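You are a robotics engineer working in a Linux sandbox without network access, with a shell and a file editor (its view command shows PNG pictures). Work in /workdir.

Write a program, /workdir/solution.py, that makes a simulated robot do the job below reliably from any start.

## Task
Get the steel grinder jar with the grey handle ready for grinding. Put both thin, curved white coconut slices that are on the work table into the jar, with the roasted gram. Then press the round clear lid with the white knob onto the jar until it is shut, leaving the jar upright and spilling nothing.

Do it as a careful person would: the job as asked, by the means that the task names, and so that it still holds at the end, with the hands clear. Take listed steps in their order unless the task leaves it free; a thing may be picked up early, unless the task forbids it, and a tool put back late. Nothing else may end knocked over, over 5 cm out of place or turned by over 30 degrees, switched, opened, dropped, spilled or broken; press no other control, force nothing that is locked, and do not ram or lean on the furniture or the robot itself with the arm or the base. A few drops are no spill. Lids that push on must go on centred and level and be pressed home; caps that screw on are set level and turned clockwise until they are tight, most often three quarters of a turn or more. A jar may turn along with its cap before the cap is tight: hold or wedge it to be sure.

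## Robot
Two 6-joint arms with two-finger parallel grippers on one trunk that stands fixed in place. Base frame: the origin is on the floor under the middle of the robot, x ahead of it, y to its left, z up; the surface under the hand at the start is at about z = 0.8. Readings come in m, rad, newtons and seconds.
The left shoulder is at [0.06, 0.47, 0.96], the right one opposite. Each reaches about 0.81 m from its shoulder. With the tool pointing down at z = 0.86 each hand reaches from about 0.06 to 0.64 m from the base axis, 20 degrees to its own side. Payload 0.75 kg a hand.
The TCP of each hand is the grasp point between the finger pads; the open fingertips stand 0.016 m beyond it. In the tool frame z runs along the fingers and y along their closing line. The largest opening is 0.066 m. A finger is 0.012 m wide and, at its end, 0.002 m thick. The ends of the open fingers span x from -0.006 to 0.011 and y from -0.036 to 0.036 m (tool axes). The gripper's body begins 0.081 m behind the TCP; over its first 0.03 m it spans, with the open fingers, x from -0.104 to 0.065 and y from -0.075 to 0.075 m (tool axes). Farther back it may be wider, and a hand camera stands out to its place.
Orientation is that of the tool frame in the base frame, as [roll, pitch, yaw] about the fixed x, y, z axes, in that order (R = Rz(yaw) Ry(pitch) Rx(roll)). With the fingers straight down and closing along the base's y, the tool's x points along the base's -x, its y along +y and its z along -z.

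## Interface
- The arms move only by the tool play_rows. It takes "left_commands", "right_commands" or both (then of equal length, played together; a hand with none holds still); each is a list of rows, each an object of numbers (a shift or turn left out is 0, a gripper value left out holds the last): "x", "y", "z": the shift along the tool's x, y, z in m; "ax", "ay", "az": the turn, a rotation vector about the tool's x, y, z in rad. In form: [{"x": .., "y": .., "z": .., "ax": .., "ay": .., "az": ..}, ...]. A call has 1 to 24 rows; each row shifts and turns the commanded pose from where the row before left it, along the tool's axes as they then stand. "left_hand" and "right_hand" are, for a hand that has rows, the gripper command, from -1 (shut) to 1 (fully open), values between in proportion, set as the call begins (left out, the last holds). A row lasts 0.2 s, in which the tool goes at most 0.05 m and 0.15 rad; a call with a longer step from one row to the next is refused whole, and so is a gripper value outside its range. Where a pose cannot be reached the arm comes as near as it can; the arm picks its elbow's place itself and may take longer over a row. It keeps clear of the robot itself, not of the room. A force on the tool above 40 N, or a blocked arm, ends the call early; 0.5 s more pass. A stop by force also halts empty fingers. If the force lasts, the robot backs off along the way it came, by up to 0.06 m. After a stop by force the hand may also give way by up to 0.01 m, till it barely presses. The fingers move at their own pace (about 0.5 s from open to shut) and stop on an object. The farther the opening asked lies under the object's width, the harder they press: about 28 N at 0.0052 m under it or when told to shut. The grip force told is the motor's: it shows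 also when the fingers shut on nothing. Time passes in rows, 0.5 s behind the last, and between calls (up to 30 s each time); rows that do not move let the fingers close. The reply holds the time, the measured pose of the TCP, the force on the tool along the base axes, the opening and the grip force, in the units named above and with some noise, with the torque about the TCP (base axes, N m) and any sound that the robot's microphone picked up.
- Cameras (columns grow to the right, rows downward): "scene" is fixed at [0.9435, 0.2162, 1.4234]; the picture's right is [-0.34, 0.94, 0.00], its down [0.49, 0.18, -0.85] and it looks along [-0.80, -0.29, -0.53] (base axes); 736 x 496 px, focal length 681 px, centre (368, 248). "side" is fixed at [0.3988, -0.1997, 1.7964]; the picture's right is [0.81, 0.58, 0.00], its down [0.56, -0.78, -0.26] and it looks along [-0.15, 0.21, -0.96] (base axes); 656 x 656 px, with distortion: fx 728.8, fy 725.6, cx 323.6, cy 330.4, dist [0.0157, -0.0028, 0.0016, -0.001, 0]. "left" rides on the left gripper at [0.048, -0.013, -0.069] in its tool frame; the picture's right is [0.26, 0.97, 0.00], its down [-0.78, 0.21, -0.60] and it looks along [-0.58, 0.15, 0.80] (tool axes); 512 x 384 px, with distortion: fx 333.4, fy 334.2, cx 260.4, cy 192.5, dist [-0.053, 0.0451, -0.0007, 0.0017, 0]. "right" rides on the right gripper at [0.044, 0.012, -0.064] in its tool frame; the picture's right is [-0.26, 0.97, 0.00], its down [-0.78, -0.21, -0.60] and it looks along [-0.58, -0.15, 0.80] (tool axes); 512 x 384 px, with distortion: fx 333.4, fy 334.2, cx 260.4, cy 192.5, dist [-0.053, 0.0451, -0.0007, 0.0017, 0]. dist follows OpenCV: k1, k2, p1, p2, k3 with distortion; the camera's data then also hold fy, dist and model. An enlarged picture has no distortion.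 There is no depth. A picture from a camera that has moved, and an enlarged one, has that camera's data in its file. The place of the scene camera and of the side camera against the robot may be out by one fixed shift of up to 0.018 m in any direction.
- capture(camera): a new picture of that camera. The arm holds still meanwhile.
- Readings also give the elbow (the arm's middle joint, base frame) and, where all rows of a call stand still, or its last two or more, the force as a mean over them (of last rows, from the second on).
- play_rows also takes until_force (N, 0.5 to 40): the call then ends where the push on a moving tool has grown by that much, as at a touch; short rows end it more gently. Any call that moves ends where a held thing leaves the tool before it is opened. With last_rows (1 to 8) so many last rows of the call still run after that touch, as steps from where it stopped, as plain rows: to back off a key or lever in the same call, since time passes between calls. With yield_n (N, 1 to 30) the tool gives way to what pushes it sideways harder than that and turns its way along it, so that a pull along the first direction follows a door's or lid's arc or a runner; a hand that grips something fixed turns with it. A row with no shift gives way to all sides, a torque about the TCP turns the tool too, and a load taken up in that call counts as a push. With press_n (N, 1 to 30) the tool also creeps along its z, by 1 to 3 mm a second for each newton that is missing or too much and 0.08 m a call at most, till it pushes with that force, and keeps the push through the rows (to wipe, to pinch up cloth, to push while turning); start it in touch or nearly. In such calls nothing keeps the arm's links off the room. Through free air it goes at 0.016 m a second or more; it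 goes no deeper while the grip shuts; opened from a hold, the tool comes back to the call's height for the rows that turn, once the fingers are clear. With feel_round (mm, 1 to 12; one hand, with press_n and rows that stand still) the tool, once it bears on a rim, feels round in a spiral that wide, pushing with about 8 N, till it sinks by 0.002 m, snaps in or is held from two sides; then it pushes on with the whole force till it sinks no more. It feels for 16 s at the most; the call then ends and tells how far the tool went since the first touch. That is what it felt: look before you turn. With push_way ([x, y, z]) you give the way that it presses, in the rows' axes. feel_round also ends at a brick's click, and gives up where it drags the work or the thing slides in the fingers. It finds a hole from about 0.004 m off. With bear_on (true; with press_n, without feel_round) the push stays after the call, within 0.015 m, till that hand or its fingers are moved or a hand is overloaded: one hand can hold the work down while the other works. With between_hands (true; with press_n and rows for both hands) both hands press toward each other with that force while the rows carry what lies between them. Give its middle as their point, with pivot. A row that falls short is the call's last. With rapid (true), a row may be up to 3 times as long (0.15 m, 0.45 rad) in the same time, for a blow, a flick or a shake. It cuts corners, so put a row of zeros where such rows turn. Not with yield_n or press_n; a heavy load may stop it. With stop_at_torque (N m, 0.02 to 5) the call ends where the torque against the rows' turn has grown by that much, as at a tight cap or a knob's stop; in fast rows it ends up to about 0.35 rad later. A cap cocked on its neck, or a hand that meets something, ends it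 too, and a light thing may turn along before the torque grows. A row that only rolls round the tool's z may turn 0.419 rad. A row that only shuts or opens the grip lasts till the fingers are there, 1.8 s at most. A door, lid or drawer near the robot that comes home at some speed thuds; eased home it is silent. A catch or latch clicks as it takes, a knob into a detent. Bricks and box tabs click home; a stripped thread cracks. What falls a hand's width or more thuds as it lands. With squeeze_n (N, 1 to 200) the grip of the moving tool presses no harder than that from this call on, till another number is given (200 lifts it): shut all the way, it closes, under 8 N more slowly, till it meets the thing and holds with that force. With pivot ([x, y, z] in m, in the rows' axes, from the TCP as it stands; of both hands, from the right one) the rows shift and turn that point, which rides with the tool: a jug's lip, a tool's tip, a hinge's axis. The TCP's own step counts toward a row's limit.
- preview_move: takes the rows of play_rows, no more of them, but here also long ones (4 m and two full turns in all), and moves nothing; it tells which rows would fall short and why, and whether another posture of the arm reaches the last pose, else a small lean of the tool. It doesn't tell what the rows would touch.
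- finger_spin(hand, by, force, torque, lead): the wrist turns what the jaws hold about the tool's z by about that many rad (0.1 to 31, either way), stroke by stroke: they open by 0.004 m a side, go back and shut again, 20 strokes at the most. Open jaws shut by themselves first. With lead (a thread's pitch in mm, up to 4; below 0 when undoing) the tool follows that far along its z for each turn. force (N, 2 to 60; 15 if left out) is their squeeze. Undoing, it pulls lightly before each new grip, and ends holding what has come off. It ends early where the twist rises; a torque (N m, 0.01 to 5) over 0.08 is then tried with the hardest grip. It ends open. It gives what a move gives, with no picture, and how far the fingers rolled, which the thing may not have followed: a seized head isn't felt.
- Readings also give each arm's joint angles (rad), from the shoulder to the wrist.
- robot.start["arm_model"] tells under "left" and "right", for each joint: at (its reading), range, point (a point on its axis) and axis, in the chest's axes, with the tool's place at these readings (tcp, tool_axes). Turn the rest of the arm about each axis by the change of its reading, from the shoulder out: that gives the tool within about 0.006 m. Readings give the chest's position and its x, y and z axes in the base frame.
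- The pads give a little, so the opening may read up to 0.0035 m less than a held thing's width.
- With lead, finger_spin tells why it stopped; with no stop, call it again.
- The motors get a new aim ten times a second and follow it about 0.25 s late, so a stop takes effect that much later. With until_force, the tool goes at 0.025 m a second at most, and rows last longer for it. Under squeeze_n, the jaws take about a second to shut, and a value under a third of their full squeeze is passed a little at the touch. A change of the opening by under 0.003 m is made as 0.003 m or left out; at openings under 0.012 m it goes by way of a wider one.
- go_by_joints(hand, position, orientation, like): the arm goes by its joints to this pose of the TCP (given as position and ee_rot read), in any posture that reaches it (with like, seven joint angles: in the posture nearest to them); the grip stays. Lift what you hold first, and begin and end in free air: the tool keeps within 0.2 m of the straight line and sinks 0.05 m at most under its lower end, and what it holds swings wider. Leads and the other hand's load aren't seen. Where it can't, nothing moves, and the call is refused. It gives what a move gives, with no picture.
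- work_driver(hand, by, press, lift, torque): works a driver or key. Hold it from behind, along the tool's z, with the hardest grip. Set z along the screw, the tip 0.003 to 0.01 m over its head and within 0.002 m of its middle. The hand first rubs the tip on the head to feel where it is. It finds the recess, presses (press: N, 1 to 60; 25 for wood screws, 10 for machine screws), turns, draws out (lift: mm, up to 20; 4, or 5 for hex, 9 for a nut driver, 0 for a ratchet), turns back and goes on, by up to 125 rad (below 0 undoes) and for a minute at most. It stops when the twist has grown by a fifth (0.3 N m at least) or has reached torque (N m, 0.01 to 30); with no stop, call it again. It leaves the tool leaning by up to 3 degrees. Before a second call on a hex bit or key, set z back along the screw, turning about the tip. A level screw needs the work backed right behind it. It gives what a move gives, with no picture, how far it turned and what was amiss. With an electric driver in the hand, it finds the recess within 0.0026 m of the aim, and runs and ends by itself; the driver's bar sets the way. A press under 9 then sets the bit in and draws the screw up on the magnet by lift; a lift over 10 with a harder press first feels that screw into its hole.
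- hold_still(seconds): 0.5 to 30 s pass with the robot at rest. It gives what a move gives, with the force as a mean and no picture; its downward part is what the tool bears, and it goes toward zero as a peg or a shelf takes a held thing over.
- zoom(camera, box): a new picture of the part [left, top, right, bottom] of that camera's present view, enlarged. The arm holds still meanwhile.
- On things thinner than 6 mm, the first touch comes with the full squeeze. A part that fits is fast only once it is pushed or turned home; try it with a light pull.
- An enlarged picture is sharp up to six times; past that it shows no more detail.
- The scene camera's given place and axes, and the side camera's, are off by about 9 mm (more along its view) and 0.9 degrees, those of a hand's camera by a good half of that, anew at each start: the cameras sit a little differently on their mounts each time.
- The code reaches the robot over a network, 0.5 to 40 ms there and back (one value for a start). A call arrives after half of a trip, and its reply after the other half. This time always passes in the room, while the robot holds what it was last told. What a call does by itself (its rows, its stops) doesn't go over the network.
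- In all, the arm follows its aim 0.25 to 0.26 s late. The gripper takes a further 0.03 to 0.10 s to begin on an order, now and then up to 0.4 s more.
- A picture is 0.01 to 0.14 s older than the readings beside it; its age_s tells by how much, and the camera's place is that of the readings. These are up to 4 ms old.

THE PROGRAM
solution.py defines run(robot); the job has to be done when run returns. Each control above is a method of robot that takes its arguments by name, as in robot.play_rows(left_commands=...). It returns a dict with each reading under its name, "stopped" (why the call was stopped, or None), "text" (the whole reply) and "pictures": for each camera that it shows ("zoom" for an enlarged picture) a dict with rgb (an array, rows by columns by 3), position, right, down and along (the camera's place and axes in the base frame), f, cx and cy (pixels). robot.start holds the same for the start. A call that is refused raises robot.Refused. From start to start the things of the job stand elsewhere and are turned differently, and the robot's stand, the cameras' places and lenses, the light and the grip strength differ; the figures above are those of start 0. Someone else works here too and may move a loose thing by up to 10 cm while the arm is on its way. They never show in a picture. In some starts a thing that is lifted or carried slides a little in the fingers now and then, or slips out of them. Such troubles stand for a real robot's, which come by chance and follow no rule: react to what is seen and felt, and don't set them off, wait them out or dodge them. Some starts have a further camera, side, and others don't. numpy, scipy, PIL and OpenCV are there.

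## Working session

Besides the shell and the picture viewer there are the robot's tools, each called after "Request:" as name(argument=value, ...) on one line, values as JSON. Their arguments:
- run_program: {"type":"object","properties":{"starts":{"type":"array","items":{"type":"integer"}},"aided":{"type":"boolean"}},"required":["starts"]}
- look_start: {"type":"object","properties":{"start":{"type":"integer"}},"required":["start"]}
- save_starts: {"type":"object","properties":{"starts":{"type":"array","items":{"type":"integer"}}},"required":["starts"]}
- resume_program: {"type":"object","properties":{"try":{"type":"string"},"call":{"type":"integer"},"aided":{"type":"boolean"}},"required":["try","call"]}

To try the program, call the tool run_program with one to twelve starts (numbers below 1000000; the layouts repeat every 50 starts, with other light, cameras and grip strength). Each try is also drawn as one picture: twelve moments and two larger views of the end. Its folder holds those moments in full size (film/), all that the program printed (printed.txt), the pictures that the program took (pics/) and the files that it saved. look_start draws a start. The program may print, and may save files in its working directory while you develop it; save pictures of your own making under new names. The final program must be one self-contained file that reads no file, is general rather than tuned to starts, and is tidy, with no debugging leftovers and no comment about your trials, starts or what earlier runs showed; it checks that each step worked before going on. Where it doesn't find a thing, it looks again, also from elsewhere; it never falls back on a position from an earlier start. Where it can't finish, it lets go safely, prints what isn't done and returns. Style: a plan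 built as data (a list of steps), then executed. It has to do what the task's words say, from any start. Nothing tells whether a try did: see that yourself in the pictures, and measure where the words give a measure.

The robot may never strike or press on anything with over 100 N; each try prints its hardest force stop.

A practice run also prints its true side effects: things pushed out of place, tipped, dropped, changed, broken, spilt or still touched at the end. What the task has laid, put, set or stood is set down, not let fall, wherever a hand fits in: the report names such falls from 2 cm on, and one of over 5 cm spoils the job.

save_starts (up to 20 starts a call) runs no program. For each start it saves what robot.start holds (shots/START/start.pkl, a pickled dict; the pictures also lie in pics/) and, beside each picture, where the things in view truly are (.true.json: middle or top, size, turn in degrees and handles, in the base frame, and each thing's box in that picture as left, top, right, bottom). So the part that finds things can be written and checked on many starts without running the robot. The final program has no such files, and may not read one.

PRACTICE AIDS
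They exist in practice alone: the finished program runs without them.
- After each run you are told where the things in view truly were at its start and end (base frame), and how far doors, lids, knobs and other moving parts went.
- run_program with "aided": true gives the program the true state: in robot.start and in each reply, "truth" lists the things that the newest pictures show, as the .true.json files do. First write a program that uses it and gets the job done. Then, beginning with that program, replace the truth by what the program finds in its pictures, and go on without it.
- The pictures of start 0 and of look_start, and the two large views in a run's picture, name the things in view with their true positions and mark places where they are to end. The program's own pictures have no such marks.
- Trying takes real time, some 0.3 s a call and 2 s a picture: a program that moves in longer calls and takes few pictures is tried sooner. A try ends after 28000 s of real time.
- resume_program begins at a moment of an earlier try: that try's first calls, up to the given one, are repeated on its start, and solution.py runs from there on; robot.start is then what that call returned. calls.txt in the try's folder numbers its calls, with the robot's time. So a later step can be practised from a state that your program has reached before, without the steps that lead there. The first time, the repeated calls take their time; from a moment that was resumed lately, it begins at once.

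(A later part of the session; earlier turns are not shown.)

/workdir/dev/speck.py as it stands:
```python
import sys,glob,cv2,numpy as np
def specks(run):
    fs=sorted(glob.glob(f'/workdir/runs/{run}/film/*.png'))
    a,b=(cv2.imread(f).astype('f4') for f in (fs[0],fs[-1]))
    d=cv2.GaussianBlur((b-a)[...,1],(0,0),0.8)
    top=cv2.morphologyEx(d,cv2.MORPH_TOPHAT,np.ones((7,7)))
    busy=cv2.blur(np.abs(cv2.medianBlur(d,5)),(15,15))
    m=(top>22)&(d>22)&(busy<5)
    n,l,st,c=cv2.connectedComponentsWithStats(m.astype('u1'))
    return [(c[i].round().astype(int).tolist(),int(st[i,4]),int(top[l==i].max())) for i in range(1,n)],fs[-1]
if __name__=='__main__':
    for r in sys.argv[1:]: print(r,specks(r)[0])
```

```bash
cd /workdir; ls; ls dev dev/src; wc -l dev/src/*; cat dev/build.sh; cat dev/dbg.py; cat dev/sm.sh
```

```text
dev
pics
runs
shots
solution.py
start0
dev:
a.png
b.png
ba.py
ba_004_start0.pkl
ba_004_start4.pkl
base.py
build.sh
dbg.py
e11.py
e12.py
e13.py
e14.py
e15.py
e16.py
e17.py
e18.py
e19.py
e2.py
e20.py
e21.py
e22.py
e3.py
e4.py
e5.py
e6.py
e7.py
e8.py
e9.py
fitm.py
kin.py
lg.sh
lids.py
lost.py
m_scene0.png
m_scene1.png
m_side.png
mkpale.py
mont.py
pales.pkl
r15.py
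r17.py
r22.py
sm.sh
speck.py
src
src_v1
src_v2
src_v3
src_v4
sub.py
survey_part.py
sv.py
tdet.py
vl.py

dev/src:
1_head.py
2_view.py
3_arm.py
4_calib.py
5_detect.py
6_plan.py
7_job.py
  111 dev/src/1_head.py
   79 dev/src/2_view.py
  245 dev/src/3_arm.py
  157 dev/src/4_calib.py
  292 dev/src/5_detect.py
  151 dev/src/6_plan.py
  533 dev/src/7_job.py
 1568 total
#!/bin/bash
# no arg: final; "dbg": with logging wrapper; further args: more files appended
cd /workdir; cat dev/src/*.py > solution.py; for f in "$@"; do cat dev/$f.py >> solution.py; done; python3 -c "import ast;ast.parse(open('solution.py').read())"


# ==== dev wrapper
import pickle, time
np.set_printoptions(linewidth=200, suppress=True, precision=4)
_LOG=open('log.txt','w'); _V=[]; _ST={'truth':None,'last':{},'t':0}
def _log(*a): print('%6.1f #%d'%(_ST['t'],_ST.get('n',0)),*a,file=_LOG,flush=True)
def _mm(x): return (np.asarray(x)*1e3).round(1)
def _wrap(cls,name,post):
    f=getattr(cls,name) if cls else globals()[name]
    def g(*a,**k):
        t=time.process_time()
        try: r=f(*a,**k)
        except Trouble as e: _log('!!',name,e); raise
        post(r,time.process_time()-t,*a,**k); return r
    if cls: setattr(cls,name,g)
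    else: globals()[name]=g
def _truth(rep):
    for t in rep.get('truth') or []:
        if t['name'] in('coconut slice','jar spindle','grinder jar lid'):
            k=t['name']+str(t.get('size',[0])[0] if t['name']=='coconut slice' else ''); c=np.array(t['centre']); o=_ST['last'].get(k)
            if o is None or np.abs(o[0]-c).max()>0.0009 or o[1]!=t.get('tilt'):
                _ST['last'][k]=(c,t.get('tilt')); _log('      truth',k,c,t.get('tilt'),t.get('yaw'))
def _note(r,dt,arm,rep):
    _ST['t']=rep['t']; ex=[l for l in rep['text'].split('\n') if not l.startswith(('left','right','chest','t:','stops so far','stopped'))]
    _log('    ',arm.name[0],_mm(arm.pose[:3,3]),'F',arm.force,'w',arm.opening,'g',rep[arm.name+'_finger_force'],rep.get('stopped') or '',ex or ''); _truth(rep)
_wrap(Arm,'note',_note)
def _look(v,dt,job,arm,points=None):
    v.truth=dict(_ST['last']); _V.append(v); _log('look',len(_V)-1,arm.name,'' if points is None else 'zoom %.1f'%(v.lens[0,0]/333),'matched',getattr(job.table,'matched',None),'touch',_mm(gap(arm.modelled(arm.joints,arm.errors),arm.pose)))
_wrap(Job,'look',_look)

_wrap(Job,'calibrate',lambda r,dt,job:(_V.extend(r),_log('calib %.1fs'%dt,job.table.links,'edge',_mm(job.table.near_edge),np.round(np.percentile(job.table.misses,[50,100]),2))))
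_wrap(Job,'survey',lambda r,dt,job:_log('survey %.1fs'%dt,'jar',_mm(job.jar[:2,3]),round(np.degrees(np.arctan2(job.jar[1,0],job.jar[0,0]))),'lid',_mm(job.lid[:3,3]),[(_mm(a.middle[:2]).tolist(),_mm([a.radius,a.length,a.width]).tolist(),round(a.merit,2)) for a in job.slices]))
_wrap(Job,'choose_pick',lambda r,dt,job,*a:_log('pick none') if r[0] is None else _log('pick %.1fs'%dt,'open',r[1].opening,r[0].name,_mm(r[1].pose[:3,3]),'pitch',round(np.degrees(r[1].pitch)),'roll',round(np.degrees(r[1].pose[2,1])),'twist %.1f cost %.1f'%(r[0].twist(r[1].pose),r[1].cost)))
_wrap(Job,'bring',lambda r,dt,job,arm,*a:_log('bring %.1fs'%dt,None if r is None else (_mm(r[:3,3]-job.jar[:3,3]),'pitch',round(-np.degrees(np.arcsin(r[2,0]))),'roll',round(np.degrees(r[2,1])),'twist %.1f'%arm.twist(r))))
_wrap(Job,'check_jar',lambda r,dt,job,*a:_log('jar',r,_mm(job.jar[:2,3])))
_wrap(Job,'count_slices',lambda r,dt,job:_log('count',r,len(job.taken)*2.5))
_wrap(Job,'held_lid',lambda r,dt,job,arm:_log('held lid',_mm(r[:3,3]-job.jar[:3,3]),np.degrees(r[:2,2]).round(2),'in hand',_mm(job.lid_in_hand[:3,3]),np.degrees(job.lid_in_hand[:2,2]).round(2)))
_wrap(Job,'press',lambda r,dt,job,arm:_log('pressed',job.snapped,arm.force))
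_wrap(Job,'seat_lid',lambda r,dt,job,arm:_log('seated',r))
_wrap(Job,'drag_slice',lambda r,dt,job,arc:_log('dragged'))
_wrap(Job,'pinch',lambda r,dt,job,arm,*a:_log('shut on',arm.opening,arm.squeeze))
_wrap(Arm,'touch_down',lambda r,dt,arm,p:_log('touched',_mm(gap(p,arm.pose)[:3]),arm.force[2]))
_wrap(Job,'set_down',lambda r,dt,job,arm:_log('set down'))
_wrap(Arm,'lower',lambda r,dt,arm,p,*a:_log('lowered',_mm(gap(p,arm.pose))))
_wrap(None,'shows_slice',lambda r,dt,*a:_log('shows',r))
_wrap(None,'fit_band',lambda r,dt,v,b,p,free=2,*a:_log('  fit',len(v),'jar' if b is JAR_RIM else 'lid',free,None if r is None else (_mm(r[:3,3]),np.degrees(r[:2,2]).round(2))))
_sij=slices_in_jar
def slices_in_jar(view,jar):
    n,sp=_sij(view,jar); view.jar=jar
    t=sum(1 for k,(c,_) in _ST['last'].items() if k.startswith('coconut') and apart(c,jar[:3,3])<0.055 and 0.85<c[2]<0.9)
    view.count=t if _ST['last'] else None
    _log('in jar: seen',n,'true',view.count,'WRONG' if _ST['last'] and n!=t else '')
    return (t if _ST['last'] and _TRUE_COUNT else n),sp
PLAN=[replace(s,act=Job.survey) if i==0 else s for i,s in enumerate(PLAN)]
_TRUE_COUNT=False; _KEEP=True
_run=run
_REPLAY=None   # (run, call)
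class _Proxy:
    def __init__(self,robot):
        self._r=robot; self.Refused=robot.Refused; self.start=robot.start; self.queue=[]
        if _REPLAY:
            D=pickle.load(open(f'/workdir/runs/{_REPLAY[0]}/replies.pkl','rb')); self.start=D[0]; self.queue=D[1:_REPLAY[1]+1]
        self.rec=[self.start]
    def __getattr__(self,name):
        def call(**k):
            r=self.queue.pop(0) if self.queue else getattr(self._r,name)(**k)
            self.rec.append(r); _ST['n']=len(self.rec)-1
            if name in('capture','zoom'): _truth(r)
            return r
        return call
def run(robot):
    robot=_Proxy(robot); t0=time.time()
    try: _run(robot)
    finally:
        _log('real time',time.time()-t0,time.strftime('%H:%M:%S'))
        if _KEEP: pickle.dump(robot.rec,open('replies.pkl','wb'))
        pickle.dump(dict(survey=[],extra=[dict(v.__dict__,rgb=v.rgb.astype('u1')) for v in _V],truth=robot.start.get('truth')),open('views.pkl','wb'))
#!/bin/bash
for r in "$@"; do echo "== $r $(python3 /workdir/dev/speck.py $r | cut -d' ' -f2- | sed 's/(\[[^]]*\], [0-9]*, [2-7][0-9]),\? \?//g')"; grep "shut on\|!!\|pick\|dragged\|set down\|seated\|pressed\|WRONG\|survey\|bring\|jar False\|touched" /workdir/runs/$r/log.txt | python3 -c "
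import sys,re
out=[]
for l in sys.stdin:
    p=l.split(); n=p[1]; k=p[2]; r=' '.join(p[3:])
    if k=='survey': out.append('S%d'%r.count('(['))
    elif k=='pick': out.append('| pick '+('none' if r=='none' else p[6][0]+re.search(r'pitch (\S+)',r).group(1)+' c'+p[-1]))
    elif k=='touched': out.append('fz'+p[-1])
    elif k=='shut': out.append('w%.1f g%s'%(float(p[4])*1e3,p[5]))
    elif k=='bring': out.append('bring '+('None' if 'None' in r else 'p%s r%s'%re.search(r\"'pitch', (\S+), 'roll', (\S+),\",r).groups()))
    elif k=='pressed': out.append('pressed '+p[3]+' '+p[-1])
    elif k=='!!': out.append(n+' !!'+r[:70])
    else: out.append(k+' '+r[:30])
print(' '.join(out))"; done
```

```bash
cd /workdir; cat dev/src/1*; cat dev/src/2*; cat dev/src/3*
```

```text
"""Puts two coconut slices into a grinder jar and presses the jar's lid shut.

The arms' readings are some millimetres and degrees off, so the program first calibrates both
arms against the grain of the table, as their hand cameras see it. Everything after that is
measured and planned in the table's frame. Poses are 4 x 4 matrices; units are m, rad and N.
"""
from dataclasses import dataclass, replace
from functools import lru_cache
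from itertools import product

import cv2
import numpy as np
from scipy import ndimage
from scipy.optimize import least_squares
from scipy.spatial import cKDTree
from scipy.spatial.transform import Rotation

TABLE = 0.8
WORK_AREA = (0.14, -0.48, 0.68, 0.48)       # least x, least y, greatest x, greatest y
UP = np.array([0.0, 0.0, 1.0])

# The hand, in its tool frame.
OPEN = 0.066
FINGERTIP = np.array([0.003, 0.0, 0.016])
FINGER_SECTIONS = (         # z, least x, greatest x, thickness
    (0.016, -0.002, 0.008, 0.002),
    (-0.015, -0.014, 0.013, 0.014),
    (-0.045, -0.026, 0.018, 0.032),
    (-0.065, -0.027, 0.020, 0.034))
HAND_PARTS = (              # least x, greatest x, greatest y, the z at which the part begins
    (-0.024, 0.024, 0.077, -0.076),
    (-0.033, 0.033, 0.077, -0.092),
    (0.020, 0.068, 0.032, -0.060),
    (-0.113, -0.030, 0.034, -0.092))
CAMERA = np.array([0.046, 0.0, -0.067])
WRIST = np.array([0.0, 0.0, -0.2])
WRIST_REACH = 0.585
FULL_SQUEEZE = 200
LIGHT_PUSH = 5.0        # keeps the fingertips on the table and still lets them slide
CRUISE = 1.19           # the wrist's height at which the hand passes over everything
OVER_THE_JAR = 0.95     # the height at which a load does
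DEAD_BAND = np.array([0.003, 0.032, 0.008, 0.003, 0.009, 0.003])    # of each joint's friction


class Trouble(Exception):
    """A step did not work; the text says why."""


# ---------------------------------------------------------------------------------- geometry

def frame(rotation=np.eye(3), position=(0.0, 0.0, 0.0)):
    pose = np.eye(4)
    pose[:3, :3], pose[:3, 3] = rotation, position
    return pose


def turn(vector):
    return cv2.Rodrigues(np.array(vector, float))[0]


def turn_of(rotation):
    return Rotation.from_matrix(rotation).as_rotvec()


def place(pose, points):
    return np.asarray(points) @ pose[:3, :3].T + pose[:3, 3]


def nudge(change, about):
    """The motion that turns by change[3:] about a point and shifts by change[:3]."""
    rotation = turn(change[3:])
    return frame(rotation, about - rotation @ about + change[:3])


def gap(pose, other):
    """The shift and the turn that lead from one pose to another."""
    return np.r_[other[:3, 3] - pose[:3, 3], turn_of(other[:3, :3] @ pose[:3, :3].T)]


def shifted(pose, shift):
    return frame(position=shift) @ pose


def direction(angle):
    return np.stack([np.cos(angle), np.sin(angle), np.zeros_like(angle)], -1)


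def tilt_of(pose):
    return float(np.arccos(min(pose[2, 2], 1.0)))


def apart(point, other):
    """The distance between two points as seen from above."""
    return float(np.hypot(point[0] - other[0], point[1] - other[1]))


def hand_pose(position, heading, pitch=0.0, roll=0.0, point=(0.0, 0.0, 0.0)):
    """The tool pose with its `point` at `position`, the fingers down and the camera facing `heading`.

    A positive pitch swings the fingers toward the heading, about their closing line; a roll
    swings them sideways.
    """
    rotation = turn(UP * heading) @ turn([roll, 0.0, 0.0]) @ turn([0.0, np.pi - pitch, 0.0])
    return frame(rotation, np.asarray(position) - rotation @ point)


def finger_corners(side, opening):
    return np.array([(x, side * (opening / 2 + y), z) for z, back, front, thickness in FINGER_SECTIONS
                     for x in (back, front) for y in (0.0, thickness)])


# ---------------------------------------------------------------------------------- pictures

@dataclass
class Grid:
    """A level raster over the table; its columns run along x and its rows along y."""
    box: tuple
    step: float

    @classmethod
    def around(cls, centre, half, step):
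        return cls((centre[0] - half, centre[1] - half, centre[0] + half, centre[1] + half), step)

    @property
    def size(self):
        return tuple(round((self.box[i + 2] - self.box[i]) / self.step) + 1 for i in (0, 1))

    def xy(self, cells):
        return np.asarray(cells, float) * self.step + self.box[:2]

    def points(self):
        return self.xy(np.stack(np.meshgrid(*map(np.arange, self.size)), -1))


class View:
    """A hand camera's picture without distortion, and the camera's pose."""

    def __init__(self, picture, opening):
        self.lens = np.array([[picture["f"], 0, picture["cx"]],
                              [0, picture.get("fy", picture["f"]), picture["cy"]], [0, 0, 1.0]])
        height, width = picture["rgb"].shape[:2]
        bend = np.array(picture.get("dist", np.zeros(5)), float)
        maps = cv2.initUndistortRectifyMap(self.lens, bend, None, self.lens, (width, height), cv2.CV_32F)
        self.rgb = cv2.remap(picture["rgb"], *maps, cv2.INTER_CUBIC, borderMode=cv2.BORDER_REPLICATE)
        self.rgb = self.rgb.astype(np.float32)
        self.clear = np.zeros((height, width), np.uint8)
        self.clear[2:-2, 2:-2] = 1
        axes = np.array([picture["right"], picture["down"], picture["along"]]).T
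        self.pose = frame(turn(turn_of(axes)), picture["position"])
        self.opening = opening
        self.joints = None
        self.hand = None

    def pixels(self, points):
        local = (np.asarray(points) - self.pose[:3, 3]) @ self.pose[:3, :3]
        return local[..., :2] / np.maximum(local[..., 2:], 0.005) * self.lens.diagonal()[:2] + self.lens[:2, 2]

    def rays(self, pixels):
        """The rays through these pixels, in the camera's axes."""
        return np.c_[(pixels - self.lens[:2, 2]) / self.lens.diagonal()[:2], np.ones(len(pixels))]

    def without(self, points, margin=0.012):
        """The mask of clear pixels, less the outline of a convex body and a margin (rad) round it."""
        hull = cv2.convexHull(self.pixels(points).round().astype(np.int32))
        mask = cv2.fillConvexPoly(self.clear.copy(), hull, 0)
        return cv2.polylines(mask, [hull], True, 0, 2 * round(margin * self.lens[0, 0]) + 1)

    def mask_fingers(self):
        for side in (-1, 1):
            self.clear = self.without(place(self.hand, finger_corners(side, self.opening)))

    def from_above(self, grid, height, clear=None, slant=1.1):
        """The picture as it falls on a level plane, and where that is seen at under `slant` from above."""
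        corner = np.r_[grid.box[:2], height] - self.pose[:3, 3]
        warp = self.lens @ self.pose[:3, :3].T @ np.c_[np.eye(3)[:, :2] * grid.step, corner]
        blur = 0.4 * grid.step * self.lens[0, 0] / (self.pose[2, 3] - height)
        rgb = cv2.GaussianBlur(self.rgb, (0, 0), blur) if blur > 0.6 else self.rgb
        rgb = cv2.warpPerspective(rgb, warp, grid.size, flags=cv2.INTER_LINEAR | cv2.WARP_INVERSE_MAP)
        seen = cv2.warpPerspective(self.clear if clear is None else clear, warp, grid.size,
                                   flags=cv2.INTER_NEAREST | cv2.WARP_INVERSE_MAP)
        offset = np.linalg.norm(grid.points() - self.pose[:2, 3], axis=-1)
        return rgb, (seen > 0) & (offset < np.tan(slant) * (self.pose[2, 3] - height))


def masked_blur(image, seen, sigma):
    weight = seen.astype(np.float32)
    return (cv2.GaussianBlur(image * weight, (0, 0), sigma)
            / np.maximum(cv2.GaussianBlur(weight, (0, 0), sigma), 1e-3))


# -------------------------------------------------------------------------------------- arms

class Arm:
    """One arm: its model, the errors of its readings, and its moves in the table's frame."""

    # How far each error may be off: joint zeros, joint sag, the arm's foot, the camera's mount.
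    ERROR_SPREAD = np.repeat([0.04, 0.03, 0.006, 0.008, 0.0005, 0.01], [6, 6, 3, 3, 3, 3])
    MOVING = [0, 1, 3, 4, 5, 6]

    def __init__(self, robot, name):
        self.robot, self.name = robot, name
        model = robot.start["arm_model"][name]
        chest = frame(np.array(robot.start["chest axes"]).T, robot.start["chest position"])
        self.rest, self.limits, points, axes = (np.array(model[key])[self.MOVING]
                                                for key in ("at", "range", "point", "axis"))
        self.points, self.axes = place(chest, points), axes @ chest[:3, :3].T
        self.axes /= np.linalg.norm(self.axes, axis=1, keepdims=True)
        self.tool = chest @ frame(turn(turn_of(np.array(model["tool_axes"]).T)), model["tcp"])
        self.shoulder = self.points[1]
        self.side = np.sign(self.shoulder[1])
        self.errors = np.zeros(len(self.ERROR_SPREAD))
        self.touch_up = np.eye(4)       # what the newest picture adds to the model
        self.slack = np.zeros(6)        # where each joint stands in its dead band, from -1 to 1
        self.lead = np.zeros(6)         # of the command over the joints, when the hand was last free
        self.joints = self.rest
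        self.load = None                # the thing in the fingers
        self.snapped = False            # whether a snap was heard since this was last cleared
        self.note(robot.start)
        self.command = self.read_pose
        self.finder = View(robot.start["pictures"][name], OPEN)     # serves to aim enlarged pictures
        self.told_mount = self.mount = np.linalg.inv(self.read_pose) @ self.finder.pose

    def chain(self, joints):
        """The tool's pose as it would be read at these joint angles, and its Jacobian."""
        moved, axes, points = np.eye(4), [], []
        for axis, point, angle in zip(self.axes, self.points, joints - self.rest):
            axes.append(moved[:3, :3] @ axis)
            points.append(place(moved, point))
            moved = moved @ nudge(np.r_[0.0, 0.0, 0.0, axis * angle], point)
        pose = moved @ self.tool
        return pose, np.c_[np.cross(axes, pose[:3, 3] - points), axes].T

    def modelled(self, joints, errors):
        """Where the tool truly is at these joint readings, given the arm's errors."""
        load = -self.chain(joints)[1][2]
        bent = self.chain(joints + errors[:6] + errors[6:12] * load)[0]
        return nudge(errors[12:18], self.shoulder) @ bent

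    def camera_mount(self, errors):
        return nudge(errors[18:], FINGERTIP) @ self.mount

    def true_pose(self, joints):
        return self.touch_up @ self.modelled(joints, self.errors)

    def solve(self, pose, pose_at, joints):
        """The joint angles near `joints` at which pose_at gives this pose."""
        for _ in range(40):
            miss = gap(pose_at(joints), pose)
            if np.abs(miss).max() < 1e-5:
                break
            step = np.linalg.lstsq(self.chain(joints)[1], miss, rcond=1e-3)[0]
            joints = joints + step * min(1.0, 0.5 / np.abs(step[:5]).max())
        return joints

    def read_joints(self, pose, near):
        return self.solve(pose, lambda joints: self.chain(joints)[0], near)

    def wrist(self, pose):
        """The wrist's place at this tool pose, from the shoulder."""
        return place(pose, WRIST) - self.shoulder

    def twist(self, pose):
        """Roughly the last joint's angle at this pose."""
        return np.angle((pose[1, 1] - 1j * pose[0, 1]) / (self.wrist(pose)[:2] @ [1, 1j]))

    def raised(self, pose, height):
        """The pose so much higher, and drawn toward the shoulder if it would be out of reach."""
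        wrist = self.wrist(pose) + UP * height
        share = np.sqrt(max((WRIST_REACH - 0.002) ** 2 - wrist[2] ** 2, 0.0)) / np.linalg.norm(wrist[:2])
        return shifted(pose, np.r_[wrist[:2] * min(share - 1, 0.0), height])

    def way_up(self, pose):
        """Poses that lead from this one up to cruising height."""
        climb = max(self.cruise - place(pose, WRIST)[2], 0)
        return [self.raised(pose, height) for height in np.linspace(0, climb, 7)]

    def joints_for(self, pose):
        """The joint readings that put the tool truly at this pose, or None if it is out of reach."""
        wrist = self.wrist(pose)
        if np.linalg.norm(wrist) > WRIST_REACH + 0.005 or np.linalg.norm(wrist[:2]) < 0.15:
            return None
        seed = np.array([np.arctan2(wrist[1], wrist[0]) * self.axes[0, 2], 0.2, 1.3, 0.0, 1.5, 0.0])
        joints = self.solve(pose, self.true_pose, seed)
        joints[5] = (joints[5] + np.pi) % (2 * np.pi) - np.pi
        within = (joints > self.limits[:, 0] + 0.1).all() and (joints < self.limits[:, 1] - 0.1).all()
        exact = np.abs(gap(self.true_pose(joints), pose)).max() < 1e-3
        return joints if within and exact and joints[4] > 0.3 else None

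    @property
    def pose(self):
        return self.true_pose(self.joints)

    @property
    def cruise(self):
        """The wrist's height for going from place to place; a load is carried no higher than it has to be."""
        return CRUISE if self.load is None else min(CRUISE, OVER_THE_JAR + self.load.points[:, 2].max() - WRIST[2])

    @property
    def aim(self):
        """The joint angles that are commanded."""
        return self.read_joints(self.command, self.joints)

    def note(self, reply):
        """Takes over the readings of a reply."""
        self.read_pose = frame(Rotation.from_euler("xyz", reply[self.name + "_ee_rot"]).as_matrix(),
                               reply[self.name + "_position"])
        self.joints = self.read_joints(self.read_pose, np.array(reply[self.name + "_joint angles"])[self.MOVING])
        self.opening = reply[self.name + "_gripper_width"]
        self.squeeze = reply[self.name + "_finger_force"]
        self.force = np.array(reply.get(self.name + "_mean force", reply[self.name + "_wrist_force"]))
        self.listen(reply)

    def listen(self, reply):
        self.snapped |= any("heard" in line and "snap" in line for line in reply["text"].splitlines())

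    def play(self, poses, **options):
        """Leads the commanded pose through these poses, a row for each."""
        for first in range(0, len(poses), 24):
            way = [self.command] + poses[first:first + 24]
            steps = [gap(np.eye(4), np.linalg.inv(start) @ end) for start, end in zip(way, way[1:])]
            rows = [dict(zip(("x", "y", "z", "ax", "ay", "az"), step.tolist())) for step in steps]
            reply = self.robot.play_rows(**{self.name + "_commands": rows}, **options)
            self.command = way[-1]
            self.note(reply)
            if reply["stopped"]:
                self.command, self.slack = self.read_pose, np.zeros(6)
                raise Trouble(f"the {self.name} arm was {reply['stopped']}")

    def drive(self, joints, pace):
        """Goes toward these joint readings with the wrist on a straight line, `pace` m a row at most.

        A joint that has to turn back is first led through its dead band.
        """
        before = self.joints
        way = joints - before
        take_up = np.where(np.abs(way) > 0.0008, np.sign(way) - self.slack, 0.0) * DEAD_BAND / 2
        start, end = self.command, self.chain(self.aim + way + take_up)[0]
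        roll = (way + take_up)[5] * np.sign(self.axes[5] @ self.tool[:3, 2])
        swing = turn_of(end[:3, :3] @ turn(-UP * roll) @ start[:3, :3].T)
        wrists = place(start, WRIST), place(end, WRIST)
        angle = np.linalg.norm(swing) + abs(roll)
        length = np.linalg.norm(wrists[1] - wrists[0]) + np.linalg.norm(swing) * abs(WRIST[2])
        count = int(1.6 * max(length / pace, angle / min(0.14, 5 * pace))) + 1
        poses = []
        for share in (1 - np.cos(np.pi * np.arange(1, count + 1) / count)) / 2:
            rotation = turn(swing * share) @ start[:3, :3] @ turn(UP * roll * share)
            poses.append(frame(rotation, wrists[0] + share * (wrists[1] - wrists[0]) - rotation @ WRIST))
        self.play(poses + [end])
        moved = self.joints - before
        self.slack = np.where(np.abs(moved) > 0.003, np.sign(moved),
                              np.clip(self.slack + 2 * (way + take_up - moved) / DEAD_BAND, -1, 1))

    def move(self, pose, pace=0.045, within=None):
        """Goes to a true pose; with `within`, corrects until it is that near."""
        joints = self.joints_for(pose)
        if joints is None:
            raise Trouble(f"the {self.name} arm cannot reach {pose[:3, 3].round(3)}")
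        for _ in range(6):
            self.drive(joints, pace)
            miss = gap(self.pose, pose)
            if within is None or max(np.linalg.norm(miss[:3]), 0.1 * np.linalg.norm(miss[3:])) < within:
                break

    def lower(self, pose, step=0.003):
        """Goes straight down toward a pose until it is there or blocked; tells how much is left."""
        stalls, free = 0, True
        while (left := self.pose[2, 3] - pose[2, 3]) > step / 4 and stalls < 3:
            if free:
                self.lead = self.aim - self.joints - self.slack * DEAD_BAND / 3
            way = min(left, max(step, left - 4 * step))
            self.move(shifted(pose, UP * (left - way)), 0.012)
            gone = left - (self.pose[2, 3] - pose[2, 3])
            stalls = stalls + 1 if gone < 0.0004 else 0
            free = free and gone > 0.8 * way
        return left

    def ease(self):
        """Takes off nearly all of the push that has built up in lowering."""
        start, end = self.aim, self.joints + self.lead
        count = 4 + int(np.abs(end - start).sum() / 0.07)
        self.play([self.chain(joints)[0] for joints in np.linspace(start, end, count)[1:]])
        self.slack = np.zeros(6)

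    def touch_down(self, pose):
        """Lowers the hand toward a pose and leaves it resting lightly on what it meets; tells how much is left."""
        left = self.lower(pose)
        self.ease()
        deeper = 0.0
        for _ in range(6):
            self.play([shifted(self.command, -UP * deeper)] * 5)
            if abs(self.force[2] - LIGHT_PUSH) < 2:
                break
            deeper = np.clip((LIGHT_PUSH - self.force[2]) / 1100, -0.003, 0.005)
        return left

    def rise(self):
        """Goes up to cruising height."""
        if place(self.pose, WRIST)[2] < self.cruise - 0.01:
            way = self.way_up(self.pose)
            self.move(way[2], 0.015)
            self.move(way[-1], 0.025)

    def travel(self, pose):
        """Goes at cruising height to the top of the way down to a pose."""
        self.rise()
        self.move(self.way_up(pose)[-1], 0.045 if self.load is None else 0.03)

    def park(self):
        pose = hand_pose([0.26, self.side * 0.5, 1.08], 0.0)
        if np.abs(gap(self.pose, pose)).max() > 0.05:
            self.travel(pose)

    def grip(self, opening, squeeze=FULL_SQUEEZE):
        self.play([self.command] * 5, squeeze_n=squeeze, **{self.name + "_hand": 2 * opening / OPEN - 1})

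    def capture(self, points=None):
        """A picture from the hand's camera, placed by the arm's model; enlarged round `points`, if given."""
        if points is None:
            reply = self.robot.capture(camera=self.name)
        else:
            self.finder.pose = self.pose @ self.camera_mount(self.errors)
            pixels, size = self.finder.pixels(points), np.array(self.finder.clear.shape[::-1])
            corners = np.r_[np.clip(pixels.min(0), 0, size - 80), np.clip(pixels.max(0), 80, size)]
            reply = self.robot.zoom(camera=self.name, box=corners.round().astype(int).tolist())
        self.listen(reply)
        view = View(reply["pictures"][self.name if points is None else "zoom"], self.opening)
        view.joints = self.read_joints(view.pose @ np.linalg.inv(self.told_mount), self.joints)
        self.locate(view)
        return view

    def locate(self, view):
        view.hand = self.modelled(view.joints, self.errors)
        view.pose = view.hand @ self.camera_mount(self.errors)
```

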